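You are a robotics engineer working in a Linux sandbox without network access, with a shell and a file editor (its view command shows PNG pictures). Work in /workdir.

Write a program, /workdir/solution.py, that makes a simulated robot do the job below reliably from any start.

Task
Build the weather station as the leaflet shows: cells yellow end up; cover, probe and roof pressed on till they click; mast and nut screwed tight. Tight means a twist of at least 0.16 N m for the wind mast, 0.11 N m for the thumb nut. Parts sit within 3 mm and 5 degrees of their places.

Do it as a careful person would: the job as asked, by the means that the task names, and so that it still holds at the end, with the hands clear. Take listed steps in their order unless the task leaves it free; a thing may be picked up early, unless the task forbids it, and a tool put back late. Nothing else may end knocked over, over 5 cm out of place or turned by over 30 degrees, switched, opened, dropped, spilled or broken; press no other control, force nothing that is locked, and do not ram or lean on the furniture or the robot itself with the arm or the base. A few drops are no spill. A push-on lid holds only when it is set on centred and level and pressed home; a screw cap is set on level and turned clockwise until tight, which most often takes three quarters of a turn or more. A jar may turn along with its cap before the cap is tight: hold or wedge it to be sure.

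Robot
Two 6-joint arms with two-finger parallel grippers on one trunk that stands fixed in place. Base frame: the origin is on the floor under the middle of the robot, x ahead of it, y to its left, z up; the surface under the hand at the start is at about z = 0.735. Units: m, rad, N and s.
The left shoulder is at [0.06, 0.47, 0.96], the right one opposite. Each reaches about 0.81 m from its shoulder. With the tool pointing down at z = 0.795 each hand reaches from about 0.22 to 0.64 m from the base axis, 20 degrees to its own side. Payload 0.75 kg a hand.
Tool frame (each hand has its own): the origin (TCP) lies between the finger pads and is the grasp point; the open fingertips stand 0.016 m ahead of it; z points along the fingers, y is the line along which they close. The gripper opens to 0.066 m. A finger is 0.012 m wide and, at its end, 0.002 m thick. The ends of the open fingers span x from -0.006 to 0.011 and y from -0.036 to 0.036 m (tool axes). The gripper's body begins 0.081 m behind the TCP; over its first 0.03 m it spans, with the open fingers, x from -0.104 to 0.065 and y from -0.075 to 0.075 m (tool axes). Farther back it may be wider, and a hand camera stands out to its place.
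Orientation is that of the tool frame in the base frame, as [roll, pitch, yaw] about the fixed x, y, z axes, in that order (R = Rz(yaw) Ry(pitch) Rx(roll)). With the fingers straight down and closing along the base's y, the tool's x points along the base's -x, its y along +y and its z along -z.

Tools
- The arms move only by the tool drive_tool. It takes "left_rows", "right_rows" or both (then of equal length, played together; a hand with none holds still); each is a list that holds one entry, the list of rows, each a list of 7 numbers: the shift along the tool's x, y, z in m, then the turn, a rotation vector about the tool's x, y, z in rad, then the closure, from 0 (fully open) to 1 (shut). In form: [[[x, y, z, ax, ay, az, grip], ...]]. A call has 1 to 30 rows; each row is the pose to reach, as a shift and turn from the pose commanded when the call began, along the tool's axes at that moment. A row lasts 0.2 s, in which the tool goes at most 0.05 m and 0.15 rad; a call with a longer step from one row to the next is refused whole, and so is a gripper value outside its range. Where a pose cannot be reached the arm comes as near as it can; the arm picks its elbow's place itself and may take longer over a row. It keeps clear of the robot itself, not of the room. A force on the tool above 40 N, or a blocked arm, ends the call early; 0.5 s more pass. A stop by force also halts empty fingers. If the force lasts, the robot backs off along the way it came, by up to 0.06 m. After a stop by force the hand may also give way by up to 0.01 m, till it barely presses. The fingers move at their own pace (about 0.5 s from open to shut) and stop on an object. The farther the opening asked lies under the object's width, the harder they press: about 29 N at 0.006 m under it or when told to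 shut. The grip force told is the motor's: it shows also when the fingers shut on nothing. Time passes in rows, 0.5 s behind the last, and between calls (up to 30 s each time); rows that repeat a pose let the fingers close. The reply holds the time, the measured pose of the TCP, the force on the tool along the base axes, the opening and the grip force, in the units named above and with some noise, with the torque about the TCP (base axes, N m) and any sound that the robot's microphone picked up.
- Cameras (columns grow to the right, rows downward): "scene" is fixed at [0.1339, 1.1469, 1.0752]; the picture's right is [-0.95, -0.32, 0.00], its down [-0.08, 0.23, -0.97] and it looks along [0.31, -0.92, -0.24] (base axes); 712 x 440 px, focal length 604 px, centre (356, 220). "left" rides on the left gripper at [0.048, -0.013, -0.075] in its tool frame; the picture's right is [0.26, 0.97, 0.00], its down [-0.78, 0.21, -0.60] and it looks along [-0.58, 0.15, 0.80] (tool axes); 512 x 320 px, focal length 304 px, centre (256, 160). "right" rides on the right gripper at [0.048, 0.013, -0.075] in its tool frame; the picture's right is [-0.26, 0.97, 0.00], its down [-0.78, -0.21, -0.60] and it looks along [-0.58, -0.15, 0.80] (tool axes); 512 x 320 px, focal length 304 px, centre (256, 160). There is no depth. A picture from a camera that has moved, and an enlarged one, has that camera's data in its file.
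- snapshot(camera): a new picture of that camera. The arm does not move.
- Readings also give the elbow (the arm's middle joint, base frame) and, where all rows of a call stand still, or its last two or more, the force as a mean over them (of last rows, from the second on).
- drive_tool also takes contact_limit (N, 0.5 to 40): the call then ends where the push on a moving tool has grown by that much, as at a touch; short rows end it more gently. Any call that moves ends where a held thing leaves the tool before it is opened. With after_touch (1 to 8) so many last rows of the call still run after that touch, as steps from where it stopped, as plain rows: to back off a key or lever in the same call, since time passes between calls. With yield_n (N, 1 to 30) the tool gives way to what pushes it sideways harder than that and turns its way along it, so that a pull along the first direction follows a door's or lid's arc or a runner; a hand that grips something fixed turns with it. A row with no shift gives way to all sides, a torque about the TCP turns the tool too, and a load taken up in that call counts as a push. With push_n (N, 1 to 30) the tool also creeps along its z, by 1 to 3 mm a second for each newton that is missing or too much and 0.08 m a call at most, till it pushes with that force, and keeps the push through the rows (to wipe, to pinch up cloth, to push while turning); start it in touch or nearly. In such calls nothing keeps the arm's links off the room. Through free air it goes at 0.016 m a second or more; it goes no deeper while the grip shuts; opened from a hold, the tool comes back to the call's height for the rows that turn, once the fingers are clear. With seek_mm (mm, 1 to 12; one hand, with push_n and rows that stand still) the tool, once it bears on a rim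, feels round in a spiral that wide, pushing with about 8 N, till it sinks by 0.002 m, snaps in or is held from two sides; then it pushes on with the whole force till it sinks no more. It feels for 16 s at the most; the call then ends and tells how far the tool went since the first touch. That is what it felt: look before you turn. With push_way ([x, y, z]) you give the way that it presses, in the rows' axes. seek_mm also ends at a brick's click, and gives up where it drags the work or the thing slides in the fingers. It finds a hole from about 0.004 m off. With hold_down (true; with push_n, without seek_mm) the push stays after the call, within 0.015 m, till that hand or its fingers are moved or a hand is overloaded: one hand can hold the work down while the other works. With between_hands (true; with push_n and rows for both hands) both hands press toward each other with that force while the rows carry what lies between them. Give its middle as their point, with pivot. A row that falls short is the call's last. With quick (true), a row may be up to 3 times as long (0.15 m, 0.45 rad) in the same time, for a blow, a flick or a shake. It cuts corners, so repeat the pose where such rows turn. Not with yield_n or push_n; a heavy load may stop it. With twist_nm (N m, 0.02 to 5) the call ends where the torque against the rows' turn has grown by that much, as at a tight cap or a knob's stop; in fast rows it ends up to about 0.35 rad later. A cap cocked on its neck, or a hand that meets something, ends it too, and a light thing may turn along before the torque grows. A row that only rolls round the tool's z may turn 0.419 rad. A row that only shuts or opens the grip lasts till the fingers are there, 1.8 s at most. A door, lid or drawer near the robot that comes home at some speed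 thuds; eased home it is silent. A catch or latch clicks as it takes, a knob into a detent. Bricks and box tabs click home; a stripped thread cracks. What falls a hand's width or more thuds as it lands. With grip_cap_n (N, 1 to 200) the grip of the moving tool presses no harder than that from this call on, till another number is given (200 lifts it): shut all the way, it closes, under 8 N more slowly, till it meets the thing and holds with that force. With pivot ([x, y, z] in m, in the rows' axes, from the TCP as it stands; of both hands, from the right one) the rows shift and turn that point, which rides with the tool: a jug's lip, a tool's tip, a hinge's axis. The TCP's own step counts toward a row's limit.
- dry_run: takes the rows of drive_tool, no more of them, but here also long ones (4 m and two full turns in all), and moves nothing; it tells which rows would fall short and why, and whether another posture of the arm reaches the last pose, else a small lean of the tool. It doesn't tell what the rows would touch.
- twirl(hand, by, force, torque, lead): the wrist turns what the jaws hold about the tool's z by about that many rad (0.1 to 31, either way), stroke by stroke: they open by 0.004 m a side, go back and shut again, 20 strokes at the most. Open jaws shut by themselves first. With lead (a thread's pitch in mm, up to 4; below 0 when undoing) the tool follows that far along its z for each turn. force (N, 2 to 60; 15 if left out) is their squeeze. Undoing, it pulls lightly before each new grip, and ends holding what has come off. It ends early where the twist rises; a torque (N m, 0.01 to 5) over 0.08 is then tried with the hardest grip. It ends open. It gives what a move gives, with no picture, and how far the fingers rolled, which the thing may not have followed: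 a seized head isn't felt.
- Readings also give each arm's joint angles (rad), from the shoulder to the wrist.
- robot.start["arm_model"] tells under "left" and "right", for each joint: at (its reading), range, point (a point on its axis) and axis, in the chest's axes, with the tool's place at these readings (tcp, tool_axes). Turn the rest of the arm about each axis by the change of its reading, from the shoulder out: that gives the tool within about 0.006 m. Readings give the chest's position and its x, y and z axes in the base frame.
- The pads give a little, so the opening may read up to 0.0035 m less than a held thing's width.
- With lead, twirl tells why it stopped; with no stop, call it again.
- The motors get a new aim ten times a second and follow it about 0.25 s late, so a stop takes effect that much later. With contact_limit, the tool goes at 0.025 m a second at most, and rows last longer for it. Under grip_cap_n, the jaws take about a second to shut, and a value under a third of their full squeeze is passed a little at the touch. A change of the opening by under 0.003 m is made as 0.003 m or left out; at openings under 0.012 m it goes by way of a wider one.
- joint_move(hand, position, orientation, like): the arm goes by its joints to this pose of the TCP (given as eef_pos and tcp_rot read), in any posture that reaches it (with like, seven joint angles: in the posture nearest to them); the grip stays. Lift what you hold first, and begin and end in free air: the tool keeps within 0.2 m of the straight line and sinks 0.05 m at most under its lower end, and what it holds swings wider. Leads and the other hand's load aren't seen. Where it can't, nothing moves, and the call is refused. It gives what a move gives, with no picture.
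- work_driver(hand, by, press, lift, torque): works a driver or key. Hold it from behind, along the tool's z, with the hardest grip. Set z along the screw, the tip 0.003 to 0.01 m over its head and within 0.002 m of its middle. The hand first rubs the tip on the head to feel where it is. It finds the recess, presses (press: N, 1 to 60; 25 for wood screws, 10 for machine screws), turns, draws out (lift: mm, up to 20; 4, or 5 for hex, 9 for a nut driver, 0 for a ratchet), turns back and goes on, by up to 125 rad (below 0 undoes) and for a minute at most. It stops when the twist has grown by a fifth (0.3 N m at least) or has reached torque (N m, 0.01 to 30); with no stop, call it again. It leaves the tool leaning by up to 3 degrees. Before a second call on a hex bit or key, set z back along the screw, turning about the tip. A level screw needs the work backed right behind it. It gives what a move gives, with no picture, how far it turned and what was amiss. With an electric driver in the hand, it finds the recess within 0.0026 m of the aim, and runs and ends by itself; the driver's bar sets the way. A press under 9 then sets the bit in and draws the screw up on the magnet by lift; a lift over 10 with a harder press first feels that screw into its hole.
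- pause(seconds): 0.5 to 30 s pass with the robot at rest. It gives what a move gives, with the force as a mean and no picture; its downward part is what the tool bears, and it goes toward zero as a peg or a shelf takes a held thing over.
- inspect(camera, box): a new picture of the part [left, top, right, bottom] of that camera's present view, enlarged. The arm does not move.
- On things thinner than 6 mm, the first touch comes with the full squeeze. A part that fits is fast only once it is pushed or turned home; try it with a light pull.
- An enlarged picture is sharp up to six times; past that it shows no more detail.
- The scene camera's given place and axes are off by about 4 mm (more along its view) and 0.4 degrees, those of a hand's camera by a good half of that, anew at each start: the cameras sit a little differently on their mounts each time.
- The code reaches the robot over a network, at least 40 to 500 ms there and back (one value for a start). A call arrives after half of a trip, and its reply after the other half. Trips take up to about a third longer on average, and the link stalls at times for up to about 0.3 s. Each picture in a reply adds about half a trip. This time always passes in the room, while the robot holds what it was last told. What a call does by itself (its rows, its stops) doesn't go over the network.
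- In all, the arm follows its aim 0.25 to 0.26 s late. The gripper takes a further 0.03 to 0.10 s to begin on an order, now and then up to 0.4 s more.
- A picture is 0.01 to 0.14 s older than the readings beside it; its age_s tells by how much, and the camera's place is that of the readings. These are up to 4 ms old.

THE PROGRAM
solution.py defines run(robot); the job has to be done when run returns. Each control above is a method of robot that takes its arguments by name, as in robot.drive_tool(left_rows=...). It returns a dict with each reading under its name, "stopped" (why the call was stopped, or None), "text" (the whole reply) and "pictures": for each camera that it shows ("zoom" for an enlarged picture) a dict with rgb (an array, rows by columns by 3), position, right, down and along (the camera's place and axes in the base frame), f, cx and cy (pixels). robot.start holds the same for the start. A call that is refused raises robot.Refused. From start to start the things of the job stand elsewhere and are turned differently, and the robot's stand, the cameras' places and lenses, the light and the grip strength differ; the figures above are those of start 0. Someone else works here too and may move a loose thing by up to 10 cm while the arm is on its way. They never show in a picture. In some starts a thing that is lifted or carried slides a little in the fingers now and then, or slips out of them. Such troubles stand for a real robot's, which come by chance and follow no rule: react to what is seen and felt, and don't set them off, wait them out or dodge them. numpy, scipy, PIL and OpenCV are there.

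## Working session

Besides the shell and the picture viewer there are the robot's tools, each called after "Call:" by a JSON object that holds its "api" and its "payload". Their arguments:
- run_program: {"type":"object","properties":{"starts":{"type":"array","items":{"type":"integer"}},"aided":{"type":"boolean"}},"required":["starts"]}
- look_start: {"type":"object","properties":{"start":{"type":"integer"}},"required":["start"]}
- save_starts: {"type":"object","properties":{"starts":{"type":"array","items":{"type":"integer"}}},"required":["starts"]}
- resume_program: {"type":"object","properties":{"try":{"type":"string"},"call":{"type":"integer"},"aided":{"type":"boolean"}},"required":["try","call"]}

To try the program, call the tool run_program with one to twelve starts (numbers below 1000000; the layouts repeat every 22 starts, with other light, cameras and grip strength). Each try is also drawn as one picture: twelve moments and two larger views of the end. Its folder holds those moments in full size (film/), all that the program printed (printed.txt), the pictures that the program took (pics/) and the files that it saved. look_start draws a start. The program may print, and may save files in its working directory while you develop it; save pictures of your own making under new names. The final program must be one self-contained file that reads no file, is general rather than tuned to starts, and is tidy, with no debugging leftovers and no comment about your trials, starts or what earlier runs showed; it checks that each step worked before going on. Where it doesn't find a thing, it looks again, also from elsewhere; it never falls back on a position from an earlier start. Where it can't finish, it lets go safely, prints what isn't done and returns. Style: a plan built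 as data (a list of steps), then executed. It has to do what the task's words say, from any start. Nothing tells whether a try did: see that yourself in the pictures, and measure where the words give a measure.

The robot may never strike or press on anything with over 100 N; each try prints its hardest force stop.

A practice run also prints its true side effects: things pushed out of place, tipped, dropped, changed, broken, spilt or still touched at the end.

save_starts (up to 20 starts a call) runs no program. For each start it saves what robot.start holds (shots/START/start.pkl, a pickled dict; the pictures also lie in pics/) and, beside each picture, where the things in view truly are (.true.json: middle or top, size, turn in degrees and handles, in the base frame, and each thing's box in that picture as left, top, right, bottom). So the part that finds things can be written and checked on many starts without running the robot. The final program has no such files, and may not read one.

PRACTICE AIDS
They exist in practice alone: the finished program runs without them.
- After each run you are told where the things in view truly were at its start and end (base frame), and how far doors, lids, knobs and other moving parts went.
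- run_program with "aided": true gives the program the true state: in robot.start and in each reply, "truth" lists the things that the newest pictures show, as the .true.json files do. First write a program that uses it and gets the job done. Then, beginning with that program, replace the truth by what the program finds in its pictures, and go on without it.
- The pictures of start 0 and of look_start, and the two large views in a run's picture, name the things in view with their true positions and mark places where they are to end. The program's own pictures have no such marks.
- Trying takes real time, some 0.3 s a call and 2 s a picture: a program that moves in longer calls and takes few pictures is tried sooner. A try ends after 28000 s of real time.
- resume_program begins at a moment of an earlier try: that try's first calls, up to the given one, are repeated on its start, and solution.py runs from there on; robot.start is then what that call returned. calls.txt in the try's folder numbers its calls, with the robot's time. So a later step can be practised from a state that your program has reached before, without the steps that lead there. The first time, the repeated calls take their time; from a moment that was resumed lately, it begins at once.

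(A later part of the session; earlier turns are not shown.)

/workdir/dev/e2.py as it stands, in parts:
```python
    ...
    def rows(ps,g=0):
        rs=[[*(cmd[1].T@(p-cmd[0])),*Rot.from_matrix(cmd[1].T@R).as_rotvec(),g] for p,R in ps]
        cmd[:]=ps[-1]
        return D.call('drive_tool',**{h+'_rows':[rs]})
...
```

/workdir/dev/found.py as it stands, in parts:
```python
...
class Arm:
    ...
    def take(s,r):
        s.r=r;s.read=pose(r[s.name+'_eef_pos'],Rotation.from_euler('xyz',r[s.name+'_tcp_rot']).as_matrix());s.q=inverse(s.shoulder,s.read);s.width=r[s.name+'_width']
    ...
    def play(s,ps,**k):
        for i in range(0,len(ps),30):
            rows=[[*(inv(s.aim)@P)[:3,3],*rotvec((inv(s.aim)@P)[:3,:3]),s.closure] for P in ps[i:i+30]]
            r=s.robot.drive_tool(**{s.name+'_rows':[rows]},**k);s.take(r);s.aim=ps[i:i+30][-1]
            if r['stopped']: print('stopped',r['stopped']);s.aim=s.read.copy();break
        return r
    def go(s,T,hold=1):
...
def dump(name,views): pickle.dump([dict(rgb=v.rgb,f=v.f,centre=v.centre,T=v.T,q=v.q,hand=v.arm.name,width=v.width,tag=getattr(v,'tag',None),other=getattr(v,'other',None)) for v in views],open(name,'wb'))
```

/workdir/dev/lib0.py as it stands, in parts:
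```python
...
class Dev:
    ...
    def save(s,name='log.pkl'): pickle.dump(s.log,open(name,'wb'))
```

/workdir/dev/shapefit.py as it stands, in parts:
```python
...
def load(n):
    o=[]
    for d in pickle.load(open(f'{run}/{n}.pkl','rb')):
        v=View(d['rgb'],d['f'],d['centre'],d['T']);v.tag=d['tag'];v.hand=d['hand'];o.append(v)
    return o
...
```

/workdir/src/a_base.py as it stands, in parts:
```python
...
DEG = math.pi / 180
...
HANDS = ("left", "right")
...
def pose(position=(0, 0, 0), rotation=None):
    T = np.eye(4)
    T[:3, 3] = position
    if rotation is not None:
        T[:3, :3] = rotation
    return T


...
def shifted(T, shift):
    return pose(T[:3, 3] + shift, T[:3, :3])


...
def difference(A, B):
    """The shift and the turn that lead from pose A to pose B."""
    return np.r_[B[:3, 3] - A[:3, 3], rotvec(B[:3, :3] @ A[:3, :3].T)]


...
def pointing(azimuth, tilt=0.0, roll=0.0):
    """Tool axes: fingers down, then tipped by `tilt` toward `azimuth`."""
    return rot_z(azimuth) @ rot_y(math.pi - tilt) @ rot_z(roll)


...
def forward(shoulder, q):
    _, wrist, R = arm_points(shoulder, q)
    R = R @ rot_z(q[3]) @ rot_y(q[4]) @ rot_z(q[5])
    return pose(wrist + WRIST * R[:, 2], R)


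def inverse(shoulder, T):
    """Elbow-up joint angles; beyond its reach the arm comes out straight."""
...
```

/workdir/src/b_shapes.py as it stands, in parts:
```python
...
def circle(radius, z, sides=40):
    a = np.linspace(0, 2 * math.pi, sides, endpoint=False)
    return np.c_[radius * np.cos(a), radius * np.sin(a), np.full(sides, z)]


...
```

Call:
{"api": "run_program", "payload": {"starts": [1,7]}}

```text
start 1: the program ran to its end; ended at 278 s after 267 calls; force stops 0; side effects: none; picture: runs/009_start1/film.png
truly, at the start (base frame, m): penlight cell middle [0.395, 0.259, 0.769], turned 74.0 degrees; penlight cell middle [0.569, 0.558, 0.76], turned 159.0 degrees; shield louvre middle [0.416, 0.045, 0.75], turned 174.0 degrees; shield louvre middle [0.345, 0.44, 0.741], turned -166.0 degrees; shield louvre middle [0.645, 0.201, 0.75], turned -153.0 degrees; shield louvre middle [0.521, 0.35, 0.75], turned 7.0 degrees; rain tube middle [0.412, 0.208, 0.779], turned -162.0 degrees; rain funnel middle [0.404, -0.12, 0.76], turned -62.0 degrees; cup rotor middle [0.62, -0.267, 0.759], turned 93.0 degrees; spacer ring middle [0.571, -0.082, 0.748], turned 6.0 degrees; wind vane middle [0.567, -0.175, 0.764], turned -178.0 degrees; cell cover middle [0.65, 0.488, 0.758], turned 38.0 degrees; temperature probe middle [0.63, 0.315, 0.786], turned -90.0 degrees; shield roof middle [0.509, 0.484, 0.753], turned 59.0 degrees; wind mast middle [0.54, -0.125, 0.834], turned -90.0 degrees; thumb nut middle [0.404, -0.361, 0.743], turned -176.0 degrees
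truly, at the end (base frame, m): penlight cell middle [0.395, 0.259, 0.769], turned 74.0 degrees; penlight cell middle [0.569, 0.558, 0.76], turned 159.0 degrees; shield louvre middle [0.416, 0.045, 0.75], turned 174.0 degrees; shield louvre middle [0.345, 0.44, 0.741], turned -166.0 degrees; shield louvre middle [0.645, 0.201, 0.75], turned -153.0 degrees; shield louvre middle [0.521, 0.35, 0.75], turned 7.0 degrees; rain tube middle [0.412, 0.208, 0.779], turned -162.0 degrees; rain funnel middle [0.404, -0.12, 0.76], turned -62.0 degrees; cup rotor middle [0.62, -0.267, 0.759], turned 93.0 degrees; wind vane middle [0.567, -0.175, 0.764], turned -178.0 degrees; cell cover middle [0.65, 0.488, 0.758], turned 38.0 degrees; temperature probe middle [0.63, 0.315, 0.786], turned -90.0 degrees; shield roof middle [0.509, 0.484, 0.753], turned 59.0 degrees; wind mast middle [0.54, -0.125, 0.834], turned -90.0 degrees; thumb nut middle [0.404, -0.361, 0.743], turned -176.0 degrees; weather station base middle [0.54, 0.1, 0.774], turned -90.0 degrees
limit left [-0.43  0.38  1.94 -0.18  0.03  0.19]
limit left [-0.53 -0.06  2.62  3.08  0.11 -3.09]
clock: 278.1
left_eef_pos: [0.2457, 0.4493, 1.078]
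left_tcp_rot: [-3.126, -0.005, -3.134]
left_ft_force: [1.5, -0.7, -6.1]
left_torque: [-0.12, -0.23, -0.01]
left_width: 0.0659
left_grip_force: 0.1
left_joint angles: [0.094, -0.567, 0.0, 2.028, 0.016, 1.682, 0.103]
left_elbow: [-0.0498, 0.4801, 1.2449]
right_eef_pos: [0.5383, 0.0014, 1.0221]
right_tcp_rot: [3.129, 0.777, -1.925]
right_ft_force: [-10.0, -7.0, -6.5]
right_torque: [0.24, -0.16, -0.11]
right_width: 0.0659
right_grip_force: 0.2
right_joint angles: [0.665, 0.766, 0.0, 0.703, 0.456, 1.028, -0.663]
right_elbow: [0.2569, -0.315, 1.1349]
right joints allow a turn about the tool's z of: [3.665, -2.269]
chest position: [-0.0001, 0.0, 0.96]
chest axes: [[1.0, 0.0, 0.0], [0.0, 1.0, 0.0], [0.0, 0.0, 1.0]]

start 7: the program ran to its end; ended at 252 s after 267 calls; force stops 0; side effects: none; picture: runs/009_start7/film.png
truly, at the start (base frame, m): penlight cell middle [0.451, 0.255, 0.769], turned 147.0 degrees; penlight cell middle [0.574, 0.383, 0.769], turned 103.0 degrees; shield louvre middle [0.432, 0.312, 0.75], turned 6.0 degrees; shield louvre middle [0.378, 0.412, 0.748], turned 115.0 degrees; shield louvre middle [0.438, 0.075, 0.75], turned -63.0 degrees; shield louvre middle [0.556, 0.294, 0.75], turned -152.0 degrees; rain tube middle [0.394, -0.178, 0.779], turned -122.0 degrees; rain funnel middle [0.494, -0.408, 0.751], turned 12.0 degrees; cup rotor middle [0.692, -0.405, 0.752], turned -114.0 degrees; spacer ring middle [0.444, -0.247, 0.748], turned 144.0 degrees; wind vane middle [0.645, -0.126, 0.764], turned -90.0 degrees; cell cover middle [0.574, 0.488, 0.757], turned -176.0 degrees; temperature probe middle [0.63, 0.265, 0.786], turned -90.0 degrees; shield roof middle [0.659, 0.458, 0.753], turned 135.0 degrees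; wind mast middle [0.54, -0.175, 0.834], turned -90.0 degrees; thumb nut middle [0.57, -0.224, 0.752], turned 141.0 degrees
truly, at the end (base frame, m): penlight cell middle [0.451, 0.255, 0.769], turned 147.0 degrees; penlight cell middle [0.574, 0.383, 0.769], turned 103.0 degrees; shield louvre middle [0.432, 0.312, 0.75], turned 6.0 degrees; shield louvre middle [0.378, 0.412, 0.748], turned 115.0 degrees; shield louvre middle [0.438, 0.075, 0.75], turned -63.0 degrees; shield louvre middle [0.556, 0.294, 0.75], turned -152.0 degrees; rain tube middle [0.394, -0.178, 0.779], turned -122.0 degrees; rain funnel middle [0.494, -0.408, 0.751], turned 12.0 degrees; cup rotor middle [0.692, -0.405, 0.752], turned -114.0 degrees; spacer ring middle [0.444, -0.247, 0.748], turned 144.0 degrees; wind vane middle [0.645, -0.126, 0.764], turned -90.0 degrees; cell cover middle [0.574, 0.488, 0.757], turned -176.0 degrees; temperature probe middle [0.63, 0.265, 0.786], turned -90.0 degrees; shield roof middle [0.659, 0.458, 0.753], turned 135.0 degrees; wind mast middle [0.54, -0.175, 0.834], turned -90.0 degrees; thumb nut middle [0.57, -0.224, 0.752], turned 141.0 degrees
limit left [-0.43  0.38  1.94 -0.19  0.03  0.19]
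limit left [-0.53 -0.06  2.62  3.08  0.11 -3.09]
clock: 252.2
left_eef_pos: [0.2459, 0.4492, 1.077]
left_tcp_rot: [-3.117, -0.005, -3.128]
left_ft_force: [2.6, -0.4, -3.6]
left_torque: [0.05, -0.29, -0.02]
left_width: 0.0659
left_grip_force: 0.0
left_joint angles: [0.086, -0.565, 0.0, 2.032, 0.026, 1.681, 0.101]
left_elbow: [-0.0501, 0.479, 1.245]
right_eef_pos: [0.539, 0.0005, 1.0208]
right_tcp_rot: [3.129, 0.77, -1.927]
right_ft_force: [-9.9, -6.9, -5.8]
right_torque: [0.27, -0.14, -0.12]
right_width: 0.0659
right_grip_force: 0.0
right_joint angles: [0.665, 0.771, 0.0, 0.698, 0.45, 1.035, -0.658]
right_elbow: [0.2578, -0.3151, 1.134]
right joints allow a turn about the tool's z of: [3.665, -2.269]
chest position: [0.0001, -0.0001, 0.96]
chest axes: [[1.0, 0.0, 0.0], [0.0, 1.0, 0.0], [0.0, 0.0, 1.0]]
```

```bash
cd /workdir && cat > dev/fr.py <<'E'
import pickle,numpy as np,cv2
from PIL import Image
np.set_printoptions(suppress=True,precision=1,linewidth=170)
im=np.full((5*190,6*250,3),255,np.uint8)
for c,st in (((255,0,0),1),((0,0,255),7)):
  L=pickle.load(open(f'runs/009_start{st}/log.pkl','rb'))
  for i,a in enumerate(L):
    out=[]
    for j in range(6):
        cmd,q=a[:,j]*1e3,a[:,6+j]*1e3;lag=(cmd-q+1000*np.pi)%(2000*np.pi)-1000*np.pi
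        x=cmd-cmd.mean();P=np.c_[j*250+125+x*3.2,i*190+95-(x-lag+lag.mean())*3.2].astype(np.int32)
        cv2.polylines(im,[P],False,c,1)
        for p in P:cv2.circle(im,tuple(p.tolist()),2,c,-1)
        dq=np.diff(q,prepend=q[0]);up,dn=lag[dq>1],lag[dq<-1]
        out.append('%5.1f±%4.1f(%.1f)'%((up.mean()+dn.mean())/2,(up.mean()-dn.mean())/2,np.sqrt((up.var()+dn.var())/2)))
    print(st,i,a[0,:6].round(2).tolist(),'\n    ',' '.join(out))
Image.fromarray(im).save('pics/a.png')
E
python dev/fr.py
```

```text
1 0 [-0.42, 0.39, 1.94, -0.18, 0.04, 0.19] 
      -0.4± 3.1(1.5)  -4.6±14.0(1.5)   1.8± 2.9(5.6) -42.1±-25.8(37.2)  -3.4± 0.1(3.8)  40.6±-27.1(38.3)
1 1 [-0.68, 0.75, 1.27, -0.02, 0.35, 0.03] 
      -1.0± 3.1(1.5) -14.8±15.5(5.6)   3.1± 4.0(4.4) -11.9±-2.8(5.6)  -5.4± 0.5(4.7)   4.8±-3.1(6.4)
1 2 [-0.53, -0.05, 2.62, 3.09, 0.12, -3.09] 
       5.1± 1.2(3.0)   6.7± 5.4(4.1)  -1.2± 4.1(3.0)  61.6±-9.5(15.9)  -1.7±-2.3(3.9) -174.6±-4.6(19.7)
1 3 [0.37, 0.28, 1.98, -0.03, 0.36, 0.06] 
       0.7± 1.6(2.3)  -4.2±12.4(1.7)  -3.2± 3.3(3.8) -30.6±-3.4(5.6)   1.3± 1.5(4.0)  23.7±-2.7(6.9)
1 4 [0.67, 0.75, 0.88, 0.51, 0.88, -0.76] 
       0.5± 2.0(0.7)  -6.9± 8.1(11.5)  -2.5±-0.8(6.3)  -2.6±-0.2(3.1)  -3.0±-1.3(4.7)   0.6±-1.4(3.7)
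7 0 [-0.42, 0.39, 1.94, -0.19, 0.04, 0.19] 
       0.1± 2.2(1.8)  -9.0±12.7(5.2)   0.6± 4.6(2.7) 136.3±-13.1(46.4)  -5.8± 0.8(4.0) -129.2±-14.7(47.5)
7 1 [-0.68, 0.75, 1.27, -0.02, 0.35, 0.03] 
       0.0± 2.8(1.1) -12.0±14.8(7.0)   2.6± 3.0(3.8)   6.4±-2.8(9.5)  -9.0±-0.1(4.5)  -4.0±-4.5(9.6)
7 2 [-0.53, -0.05, 2.62, 3.09, 0.12, -3.09] 
      14.0± 1.6(2.9)   8.7± 6.4(4.3)   2.4± 6.1(2.7) 119.7±-8.4(12.9)   6.4±-0.9(4.0) -124.4±-4.7(15.6)
7 3 [0.37, 0.28, 1.98, -0.03, 0.36, 0.06] 
       0.9± 1.5(2.3)  -4.6±12.3(2.2)  -2.6± 4.0(3.5) -22.9±-4.1(5.8)   0.2± 0.5(4.8)  15.2±-3.2(8.0)
7 4 [0.67, 0.75, 0.88, 0.51, 0.88, -0.76] 
       1.0± 2.6(1.3) -10.1± 5.7(12.9)   2.8± 1.2(5.4)   1.0± 0.2(3.3)  -4.3±-1.1(4.0)  -1.5±-2.0(3.0)
```

View /workdir/pics/a.png

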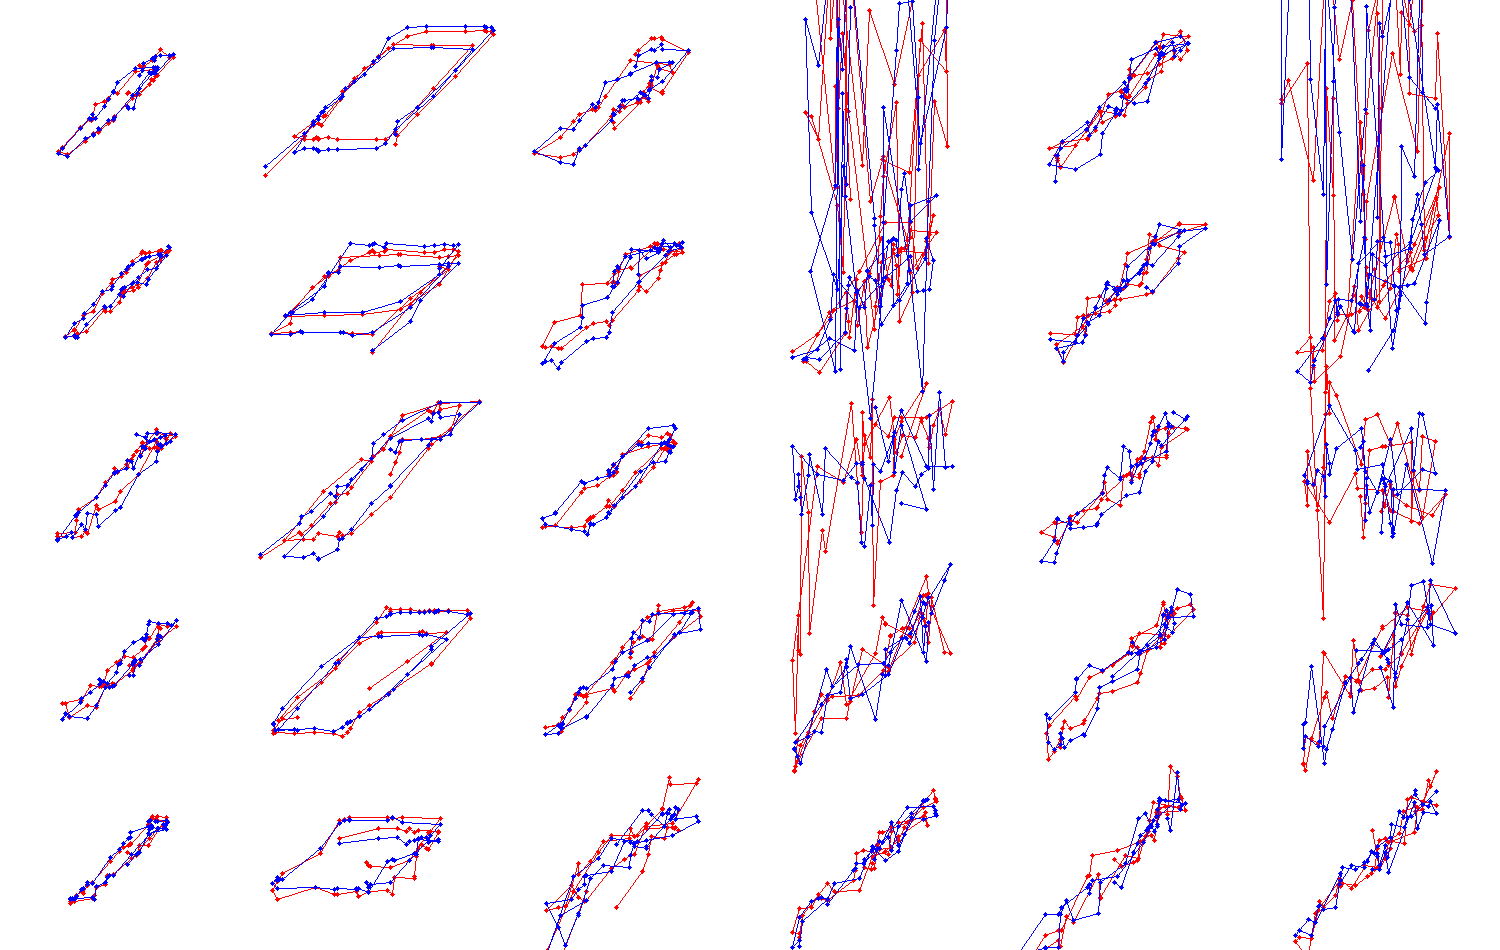

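```bash
cd /workdir && cat > dev/e5.py <<'E'
def run(robot):
    np.set_printoptions(suppress=True,precision=1,linewidth=150)
    arms=[Arm(robot,h) for h in HANDS];L,R=arms;a=L
    R.go(pose([.25,-.45,1.08],pointing(0)))
    a.go(pose([.54,.15,1.0],pointing(-60*DEG,40*DEG)));T=pose([.54,.15,.88],pointing(-60*DEG,40*DEG));a.go(T)
    def stat(name,f,n=12):
        E=[]
        for i in range(n): f();E.append(difference(T,a.read)*1e3)
        E=np.array(E);print(name,'mean',E.mean(0),'sd',E.std(0))
    stat('1row',lambda:a.play([T]))
    stat('6rows',lambda:a.play([T]*6))
    stat('pause',lambda:a.take(robot.pause(seconds=1)),5)
    def f(): a.play([shifted(T,[0,0,.01])]);a.play([T])
    stat('down',f)
    def f(): a.play([shifted(T,[0,0,.01])]);a.play([shifted(T,[0,0,.01-.002*i]) for i in range(1,6)]+[T]*3)
    stat('slow',f)
    def f(): a.play([shifted(T,[0,0,.01])]);a.play([T],contact_limit=30)
    stat('lim',f)
    def f(): a.play([shifted(T,[0,0,.01])]);a.play([T,T],yield_n=30)
    stat('yield',f,8)
    def f(): R.play([R.aim]);a.take(R.r)
    stat('other',f,5)
    a.go(pose([.54,.15,1.0],pointing(-60*DEG,40*DEG)));a.closure=1
    T=pose([.46,.29,.79],pointing(-60*DEG,30*DEG));a.go(shifted(T,[0,0,.1]));a.go(T)
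    for i in range(9):
        P=shifted(T,[0,0,-.02-.008*i]);r=a.play([P]*3);print(difference(P,a.read)[:3]*1e3,(inverse(a.shoulder,P)-a.q)*1e3,r['left_mean force'],round(a.read[2,3],4))
        if r['stopped']:break
    a.play([T,T])
E
cat src/a_base.py dev/found.py dev/e5.py > solution.py
```

```text
(no output)
```

Call:
{"api": "run_program", "payload": {"starts": [1]}}

```text
start 1: the program ran to its end; ended at 162 s after 134 calls; force stops 1, the hardest at 55 N; side effects: none; picture: runs/010_start1/film.png
truly, at the start (base frame, m): penlight cell middle [0.395, 0.259, 0.769], turned 74.0 degrees; penlight cell middle [0.569, 0.558, 0.76], turned 159.0 degrees; shield louvre middle [0.416, 0.045, 0.75], turned 174.0 degrees; shield louvre middle [0.345, 0.44, 0.741], turned -166.0 degrees; shield louvre middle [0.645, 0.201, 0.75], turned -153.0 degrees; shield louvre middle [0.521, 0.35, 0.75], turned 7.0 degrees; rain tube middle [0.412, 0.208, 0.779], turned -162.0 degrees; rain funnel middle [0.404, -0.12, 0.76], turned -62.0 degrees; cup rotor middle [0.62, -0.267, 0.759], turned 93.0 degrees; spacer ring middle [0.571, -0.082, 0.748], turned 6.0 degrees; wind vane middle [0.567, -0.175, 0.764], turned -178.0 degrees; cell cover middle [0.65, 0.488, 0.758], turned 38.0 degrees; temperature probe middle [0.63, 0.315, 0.786], turned -90.0 degrees; shield roof middle [0.509, 0.484, 0.753], turned 59.0 degrees; wind mast middle [0.54, -0.125, 0.834], turned -90.0 degrees; thumb nut middle [0.404, -0.361, 0.743], turned -176.0 degrees
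truly, at the end (base frame, m): penlight cell middle [0.395, 0.259, 0.769], turned 74.0 degrees; penlight cell middle [0.569, 0.558, 0.76], turned 159.0 degrees; shield louvre middle [0.416, 0.045, 0.75], turned 174.0 degrees; shield louvre middle [0.345, 0.44, 0.741], turned -166.0 degrees; shield louvre middle [0.645, 0.201, 0.75], turned -153.0 degrees; shield louvre middle [0.521, 0.35, 0.75], turned 7.0 degrees; rain tube middle [0.412, 0.208, 0.779], turned -162.0 degrees; rain funnel middle [0.404, -0.12, 0.76], turned -62.0 degrees; cup rotor middle [0.62, -0.267, 0.759], turned 93.0 degrees; wind vane middle [0.567, -0.175, 0.764], turned -178.0 degrees; cell cover middle [0.65, 0.488, 0.758], turned 38.0 degrees; temperature probe middle [0.63, 0.315, 0.786], turned -90.0 degrees; shield roof middle [0.509, 0.484, 0.753], turned 59.0 degrees; wind mast middle [0.54, -0.125, 0.834], turned -90.0 degrees; thumb nut middle [0.404, -0.361, 0.743], turned -176.0 degrees; cork work board middle [0.54, 0.1, 0.747], turned -90.0 degrees
1row mean [ 1.8 -0.2  7.9  0.8 -7.1 -4.9] sd [0. 0. 0. 0. 0. 0.]
6rows mean [ 1.8 -0.2  7.8  0.8 -7.1 -4.9] sd [0. 0. 0. 0. 0. 0.]
pause mean [ 1.8 -0.1  7.8  0.8 -7.1 -4.9] sd [0. 0. 0. 0. 0. 0.]
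down mean [ 1.5  0.2  4.5  2.7 -4.9 -2.7] sd [0.3 0.3 0.9 1.3 2.1 0.9]
slow mean [ 1.1 -0.1  3.6  2.9 -3.1 -3.2] sd [0.3 0.2 0.3 0.9 1.6 0.8]
lim mean [ 0.9 -0.1  3.3  2.9 -3.6 -4. ] sd [0.4 0.2 0.4 1.1 1.2 1.7]
yield mean [ 0.6  0.3  2.7  3.7 -1.8 -1.9] sd [0.1 0.1 0.2 0.4 1.  0.8]
other mean [ 0.5  0.4  3.   4.  -2.7 -1.8] sd [0. 0. 0. 0. 0. 0.]
[3.1 0.2 7.5] [-2.3 17.8 -0.1 -5.7 -1.2  0.6] [2.26, 0.15, 3.89] 0.7775
[2.4 0.2 6.7] [-2.2 16.4 -0.6 -8.7 -2.7  2.8] [0.84, 0.5, 4.6] 0.7687
[1.3 0.6 6.4] [-3.5 17.2 -4.4 -5.2 -4.4 -0.1] [-5.26, 2.64, 8.67] 0.7604
[ 3.4 -0.5 14. ] [ -5.2  35.3  -6.9  -3.9 -11.3   6.5] [-14.56, 7.22, 23.67] 0.76
stopped stopped in row 3 (left hand): the force on the tool passed its limit at 55 N (the readings are from after the stop); the commanded pose is now the measured one
[ 7.2 -2.4 22.1] [ -8.1  50.8  -4.9   3.5 -22.2  28.4] [-18.88, 8.41, 32.14] 0.7601
```

```bash
cd /workdir && cat > dev/e5.py <<'E'
def run(robot):
    arms=[Arm(robot,h) for h in HANDS];log=[]
    L,R=arms;a=L
    R.go(pose([.25,-.45,1.08],pointing(0)))
    for p,az,t,k_ in (((.54,.15,.87),-60,40,{}),((.54,.15,.87),-60,40,dict(yield_n=30)),((.54,.15,.87),-60,40,dict(contact_limit=30)),((.58,.03,.87),-45,42,dict(yield_n=30)),((.35,.3,.86),10,20,dict(yield_n=30))):
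        rng=np.random.default_rng(0)
        a.go(pose(np.r_[p[:2],1.03],pointing(az*DEG,t*DEG)));a.go(pose(p,pointing(az*DEG,t*DEG)))
        c0=inverse(a.shoulder,a.aim);c=c0.copy();d=np.ones(6);rows=[]
        for k in range(44):
            d=np.where(abs(c-c0)>[.012,.028,.018,.018,.018,.018],-np.sign(c-c0),d)
            if k%7!=6:c=c+d*rng.choice([.5,1,2,4,8],6)*1e-3*[.7,1.5,1,1,1,1]
            a.play([forward(a.shoulder,c)]*2,**k_);rows.append(np.r_[c,a.q,a.r[a.name+'_ft_force']])
        if 'yield_n' in k_ and len(log)==1:print(a.r['text'])
        log.append(np.array(rows));a.go(pose(np.r_[p[:2],1.03],pointing(az*DEG,t*DEG)))
    pickle.dump(log,open('log.pkl','wb'))
E
cat src/a_base.py dev/found.py dev/e5.py > solution.py; sed -i 's/009_start/011_start/; s/(((255,0,0),1),((0,0,255),7))/(((255,0,0),1),)/' dev/fr.py
```

```text
(no output)
```

Call:
{"api": "run_program", "payload": {"starts": [1]}}

```text
start 1: the program ran to its end; ended at 265 s after 236 calls; force stops 0; side effects: none; picture: runs/011_start1/film.png
truly, at the start (base frame, m): penlight cell middle [0.395, 0.259, 0.769], turned 74.0 degrees; penlight cell middle [0.569, 0.558, 0.76], turned 159.0 degrees; shield louvre middle [0.416, 0.045, 0.75], turned 174.0 degrees; shield louvre middle [0.345, 0.44, 0.741], turned -166.0 degrees; shield louvre middle [0.645, 0.201, 0.75], turned -153.0 degrees; shield louvre middle [0.521, 0.35, 0.75], turned 7.0 degrees; rain tube middle [0.412, 0.208, 0.779], turned -162.0 degrees; rain funnel middle [0.404, -0.12, 0.76], turned -62.0 degrees; cup rotor middle [0.62, -0.267, 0.759], turned 93.0 degrees; spacer ring middle [0.571, -0.082, 0.748], turned 6.0 degrees; wind vane middle [0.567, -0.175, 0.764], turned -178.0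 degrees; cell cover middle [0.65, 0.488, 0.758], turned 38.0 degrees; temperature probe middle [0.63, 0.315, 0.786], turned -90.0 degrees; shield roof middle [0.509, 0.484, 0.753], turned 59.0 degrees; wind mast middle [0.54, -0.125, 0.834], turned -90.0 degrees; thumb nut middle [0.404, -0.361, 0.743], turned -176.0 degrees
truly, at the end (base frame, m): penlight cell middle [0.395, 0.259, 0.769], turned 74.0 degrees; penlight cell middle [0.569, 0.558, 0.76], turned 159.0 degrees; shield louvre middle [0.416, 0.045, 0.75], turned 174.0 degrees; shield louvre middle [0.345, 0.44, 0.741], turned -166.0 degrees; shield louvre middle [0.645, 0.201, 0.75], turned -153.0 degrees; shield louvre middle [0.521, 0.35, 0.75], turned 7.0 degrees; rain tube middle [0.412, 0.208, 0.779], turned -162.0 degrees; rain funnel middle [0.404, -0.12, 0.76], turned -62.0 degrees; cup rotor middle [0.62, -0.267, 0.759], turned 93.0 degrees; wind vane middle [0.567, -0.175, 0.764], turned -178.0 degrees; cell cover middle [0.65, 0.488, 0.758], turned 38.0 degrees; temperature probe middle [0.63, 0.315, 0.786], turned -90.0 degrees; shield roof middle [0.509, 0.484, 0.753], turned 59.0 degrees; wind mast middle [0.54, -0.125, 0.834], turned -90.0 degrees; thumb nut middle [0.404, -0.361, 0.743], turned -176.0 degrees; weather station base middle [0.54, 0.1, 0.774], turned -90.0 degrees
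clock: 106.1
left_eef_pos: [0.533, 0.1565, 0.8463]
left_tcp_rot: [-3.093, 0.658, 2.131]
left_ft_force: [1.0, -1.0, -6.3]
left_torque: [-0.07, -0.23, 0.26]
left_width: 0.0659
left_grip_force: 0.1
left_joint angles: [0.457, 0.595, 0.0, 1.581, 0.775, 0.545, -1.161]
left_elbow: [0.2549, 0.374, 1.1749]
right_eef_pos: [0.249, -0.4493, 1.0796]
right_tcp_rot: [3.124, 0.002, 3.141]
right_ft_force: [5.7, 0.6, 3.1]
right_torque: [-0.05, -0.3, -0.03]
right_width: 0.0659
right_grip_force: 0.1
right_joint angles: [0.091, -0.559, 0.0, 2.018, 0.017, 1.679, 0.093]
right_elbow: [-0.0479, -0.4799, 1.2461]
left joints allow a turn about the tool's z of: [1.92, -4.189]
chest position: [-0.0001, 0.0, 0.96]
chest axes: [[1.0, 0.0, 0.0], [0.0, 1.0, 0.0], [0.0, 0.0, 1.0]]
```

```bash
cd /workdir && python dev/fr.py
```

```text
1 0 [-0.46, 0.57, 1.57, -0.77, 0.53, 1.16] 
       0.1± 3.0(1.6)  -8.8±15.7(1.8)   2.8± 3.4(5.6)  -9.1±-3.4(4.7)  -2.2± 0.7(3.7)   5.2±-1.8(5.9)
1 1 [-0.46, 0.57, 1.57, -0.77, 0.53, 1.16] 
      -2.4± 2.0(0.9)  -9.8±14.9(1.5)   4.0± 5.0(1.6)  -8.4±-1.3(6.3)  -4.2± 1.0(3.1)   1.8±-3.6(4.8)
1 2 [-0.46, 0.57, 1.57, -0.77, 0.53, 1.16] 
      -2.8± 2.1(1.4) -11.3±11.5(7.6)   6.1± 3.1(4.9) -10.2±-1.4(5.4)  -5.5± 0.3(3.4)   3.1±-2.3(4.7)
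1 3 [-0.68, 0.85, 1.06, -0.14, 0.52, 0.2] 
      -3.9± 2.6(0.9) -14.5±14.8(8.8)   2.1± 0.6(4.2)  -5.6± 0.9(5.0)  -3.8± 0.2(4.4)  -5.2±-1.4(4.8)
1 4 [-0.68, 0.05, 2.3, 0.47, 0.62, -1.22] 
     -15.1± 1.3(1.8)   1.9± 9.8(1.6)  -3.3± 4.4(3.3)  -9.1± 0.6(4.5)   4.5± 0.5(2.7)  -9.4±-1.0(6.3)
```

View /workdir/pics/a.png

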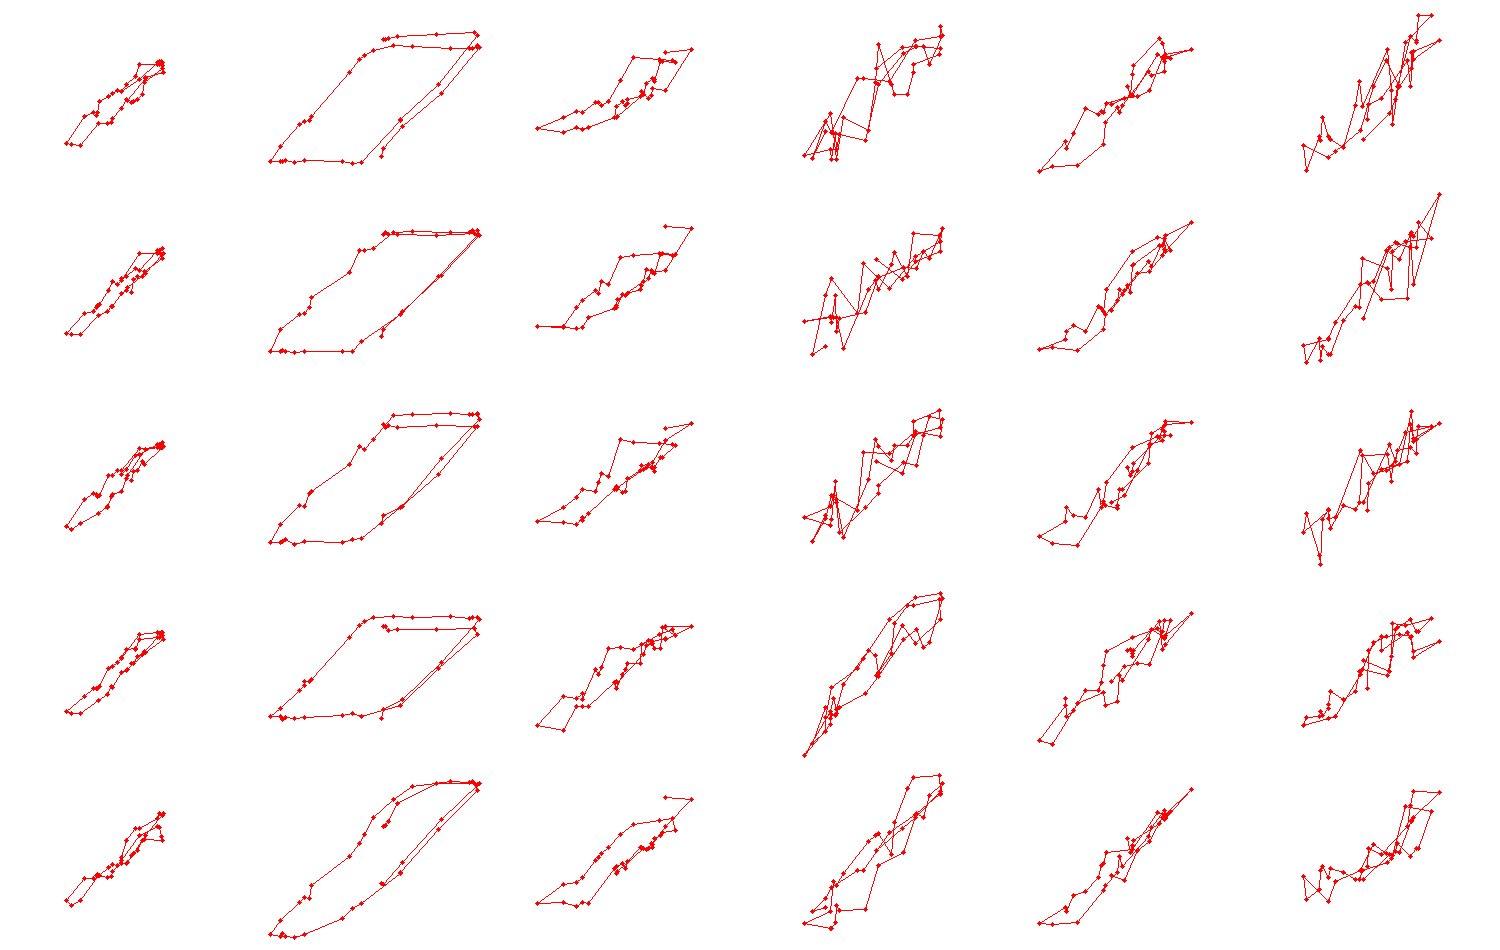

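```bash
cd /workdir && cat > dev/fr2.py <<'E'
import pickle,numpy as np
exec(open('src/a_base.py').read())
np.set_printoptions(suppress=True,precision=1,linewidth=170)
L=pickle.load(open('runs/011_start1/log.pkl','rb'));sh=np.array([.06,.47,.96])
lag=[(a[:,:6]-a[:,6:12])*1e3 for a in L]
for i,k in((0,1),(0,2),(1,2)):print('between modes sd',(lag[i]-lag[k])[2:].std(0)/1.414,'own',lag[i].std(0))
a=L[1]
for n in range(0,24):
    print(n,np.diff(a[:,:6],axis=0,prepend=a[:1,:6])[n]*1e3,'lag',lag[1][n],lag[0][n],'cart',difference(forward(sh,a[n,6:12]),forward(sh,a[n,:6]))*1e3)
E
python dev/fr2.py
```

```text
between modes sd [1.4 1.3 1.7 5.2 2.4 6. ] own [ 3.3 13.7  6.4  5.9  3.8  6.2]
between modes sd [1.2 1.9 2.4 5.1 3.1 5.6] own [ 3.3 13.7  6.4  5.9  3.8  6.2]
between modes sd [1.1 1.  1.7 3.7 2.3 4.4] own [ 2.5 13.1  5.7  6.3  3.2  5.6]
0 [0. 0. 0. 0. 0. 0.] lag [  2.    6.6   9.3 -16.6  -0.2   9.2] [  4.8  10.6   8.3 -17.2  -3.2  15.2] cart [-2.5  1.2 -6.2 -2.6 15.3  3.8]
1 [0.4 0.8 0.5 8.  4.  8. ] lag [-1.6  5.3  8.  -2.3 -2.5 -5. ] [  4.9   9.    8.6 -15.6  -0.9  15.2] cart [-2.7  0.4 -5.6  2.6 13.5  4.9]
2 [1.4 6.  8.  4.  4.  2. ] lag [-1.1  5.8 10.3 -4.  -3.9 -4.5] [  5.8   7.9   9.6 -11.9   2.5  12.8] cart [-3.1  1.  -6.5  2.8 15.2  6.8]
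3 [ 1.4 12.   1.   8.   4.   0.5] lag [ 0.2  6.3  7.8  0.8 -0.4 -3.6] [ 5.6  9.6  7.  -3.3  4.5  9.1] cart [-2.7  1.6 -6.3  5.8 14.   2.8]
4 [ 0.7 12.   2.  -0.5  4.   4. ] lag [-0.5  6.  10.4 -4.6 -1.6  1.8] [ 2.5  7.2  7.7 -2.1 -1.7 -2.5] cart [-3.5  1.2 -6.6  4.3 14.1  1.6]
5 [ 5.6 -0.8  0.5 -8.   0.5  2. ] lag [  1.    3.6  11.2 -13.2  -2.9   3.7] [ 3.8  6.5  8.3 -7.  -0.1  1.4] cart [-2.8  1.2 -5.  -2.2 13.7  7.1]
6 [0. 0. 0. 0. 0. 0.] lag [  1.    3.6  11.2 -13.2  -2.9   3.7] [ 1.9  6.   9.1 -4.3 -1.5  1. ] cart [-2.8  1.2 -5.  -2.2 13.7  7.1]
7 [-0.4 -1.5  2.  -2.   2.   0.5] lag [-0.5  2.2  7.6 -1.9 -0.5 -3.7] [ 1.2  5.3  4.8  0.4  1.1 -6.5] cart [-2.5  0.8 -3.7  1.9 11.   3.7]
8 [-0.4 -0.8  0.5 -4.  -2.   4. ] lag [ -1.6   1.9   7.6 -13.2  -6.3   5.3] [ 0.8  4.6  5.3 -3.6 -0.9 -2.5] cart [-1.7 -0.5 -2.6 -4.   5.3  5.2]
9 [-0.7 -6.   4.  -1.  -2.  -8. ] lag [ -2.1  -4.   12.  -10.4  -8.7  -1.6] [ 0.3 -1.5  9.5 -7.6 -4.3 -2.2] cart [-2.1 -0.1 -0.9 -4.4  4.7 10. ]
10 [ -5.6 -12.   -1.   -4.   -8.   -4. ] lag [ -7.5 -16.3  11.1  -6.7 -12.3  -2.7] [  0.2 -13.9   8.  -24.    0.4  19.6] cart [ -1.6  -2.9   6.3  -7.7 -10.8   5.4]
11 [-5.6 -6.  -4.  -1.  -8.  -0.5] lag [ -4.9 -22.    6.7 -10.5  -8.4   8.8] [ -1.9 -20.3   3.7 -13.4  -4.9   8.4] cart [  0.3  -3.   11.1 -11.8 -21.5  -1.1]
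12 [-1.4 -6.  -8.  -2.  -1.  -1. ] lag [ -4.8 -22.9  -0.6  -9.7  -2.4   1.3] [ -3.4 -24.7  -4.9  -0.3  -3.2  -5.4] cart [  1.2  -4.2  13.9 -17.3 -20.1   0.9]
13 [0. 0. 0. 0. 0. 0.] lag [ -4.8 -22.9  -0.6  -9.7  -2.4   1.3] [ -3.4 -24.7  -4.9  -0.3  -3.2  -5.4] cart [  1.2  -4.2  13.9 -17.3 -20.1   0.9]
14 [-1.4 -3.  -4.  -8.  -0.5 -8. ] lag [ -7.2 -25.2  -4.1   0.7  -3.9  -9.8] [ -4.  -26.2  -1.7 -12.2  -4.1   4.5] cart [  1.8  -4.9  16.  -15.5 -24.2   2.2]
15 [-1.4 -1.5 -4.  -2.  -1.  -1. ] lag [ -5.9 -26.8   0.2 -11.1  -5.4   4.3] [ -4.3 -26.3   0.8  -1.3  -4.   -4.3] cart [  1.4  -4.7  16.2 -18.8 -26.3   0. ]
16 [-2.8 -3.  -2.  -1.  -4.  -1. ] lag [ -4.3 -23.   -2.7 -12.2  -1.9   3.2] [ -5.7 -25.3   0.2 -10.3 -10.    2.3] cart [  1.7  -4.3  15.  -19.7 -21.6   0.9]
17 [ -0.7 -12.   -1.   -1.   -4.   -4. ] lag [ -4.7 -27.    0.1 -13.4  -7.7   3.6] [ -2.9 -23.6  -1.9 -17.5  -6.   11.3] cart [  2.   -4.1  16.7 -21.1 -27.1   4.2]
18 [-0.4 -0.8 -1.  -8.  -2.  -4. ] lag [ -4.5 -24.9  -1.8 -19.9  -7.7  10.2] [ -2.3 -23.   -2.9 -12.3  -3.3   4.7] cart [  2.4  -4.6  16.6 -23.8 -28.1   2.8]
19 [-0.7 -1.5 -4.   8.  -0.5 -0.5] lag [ -3.8 -24.4  -2.6 -13.1  -5.7   9.7] [ -4.  -24.3  -3.7  -6.4  -6.    3.4] cart [  2.4  -3.9  16.1 -18.9 -29.   -0.9]
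20 [0. 0. 0. 0. 0. 0.] lag [ -3.8 -24.4  -2.6 -13.1  -5.7   9.7] [ -4.  -24.3  -3.7  -6.4  -6.    3.4] cart [  2.4  -3.9  16.1 -18.9 -29.   -0.9]
21 [-2.8 -1.5 -2.   0.5 -8.  -2. ] lag [ -6.  -25.8  -2.5 -10.9 -10.5   5.1] [ -5.4 -24.8  -5.9  -2.6  -4.8  -4.7] cart [  2.6  -4.6  17.1 -19.4 -32.2   2. ]
22 [-5.6 -6.  -4.   1.   4.  -0.5] lag [ -5.4 -27.1  -0.4 -18.3  -7.2   9. ] [ -2.5 -24.   -8.2  -9.7  -2.1   2.1] cart [  1.5  -4.8  17.4 -23.7 -28.    1.5]
23 [ 1.4 -3.  -8.   0.5  8.  -0.5] lag [ -3.7 -23.2  -8.7  -6.7   1.7   1.5] [ -1.  -22.2 -12.8  -4.4   5.6   0.4] cart [  2.2  -4.4  17.  -19.3 -25.1  -2.5]
```

```bash
cd /workdir && python - <<'E'
exec(open('src/a_base.py').read())
np.set_printoptions(suppress=True,precision=1,linewidth=170)
for sh,p,r,j in (([.06,.47,.96],[0.533,0.1565,0.8463],[-3.093,0.658,2.131],[0.457,0.595,1.581,0.775,0.545,-1.161]),([.06,-.47,.96],[0.5383,0.0014,1.0221],[3.129,0.777,-1.925],[0.665,0.766,0.703,0.456,1.028,-0.663])):
    q=inverse(np.array(sh),pose(p,Rotation.from_euler('xyz',r).as_matrix()));print((abs(q)-np.abs(j))*1e3)
import pickle
L=pickle.load(open('runs/011_start1/log.pkl','rb'));sh=np.array([.06,.47,.96])
# orientation of the wrist command implied by measured wrist joints + commanded big joints
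for a in L[:3]:
    E=[]
    for r in a[1:]:
        q=r[:6].copy();q[3:]=r[9:12];E.append(difference(forward(sh,r[:6]),forward(sh,q))[3:]*1e3)
    E=np.array(E);print(E.std(0),[np.corrcoef(E[:-1,k],E[1:,k])[0,1].round(1) for k in range(3)])
E
tail -5 runs/011_start1/calls.txt | cut -c1-400
```

```text
[ 0.5 -1.1  2.2  2.7 -2.6  1.8]
[ 0.5 -2.6  6.8  1.6 -2.3  2. ]
[3.  2.8 4.4] [np.float64(0.3), np.float64(0.4), np.float64(0.5)]
[3.2 2.9 2.9] [np.float64(0.4), np.float64(0.4), np.float64(0.3)]
[3.1 3.2 3.7] [np.float64(0.4), np.float64(0.3), np.float64(0.4)]
232 260.0 s drive_tool
233 261.1 s drive_tool
234 262.1 s drive_tool
235 263.2 s drive_tool
236 265.1 s drive_tool
```

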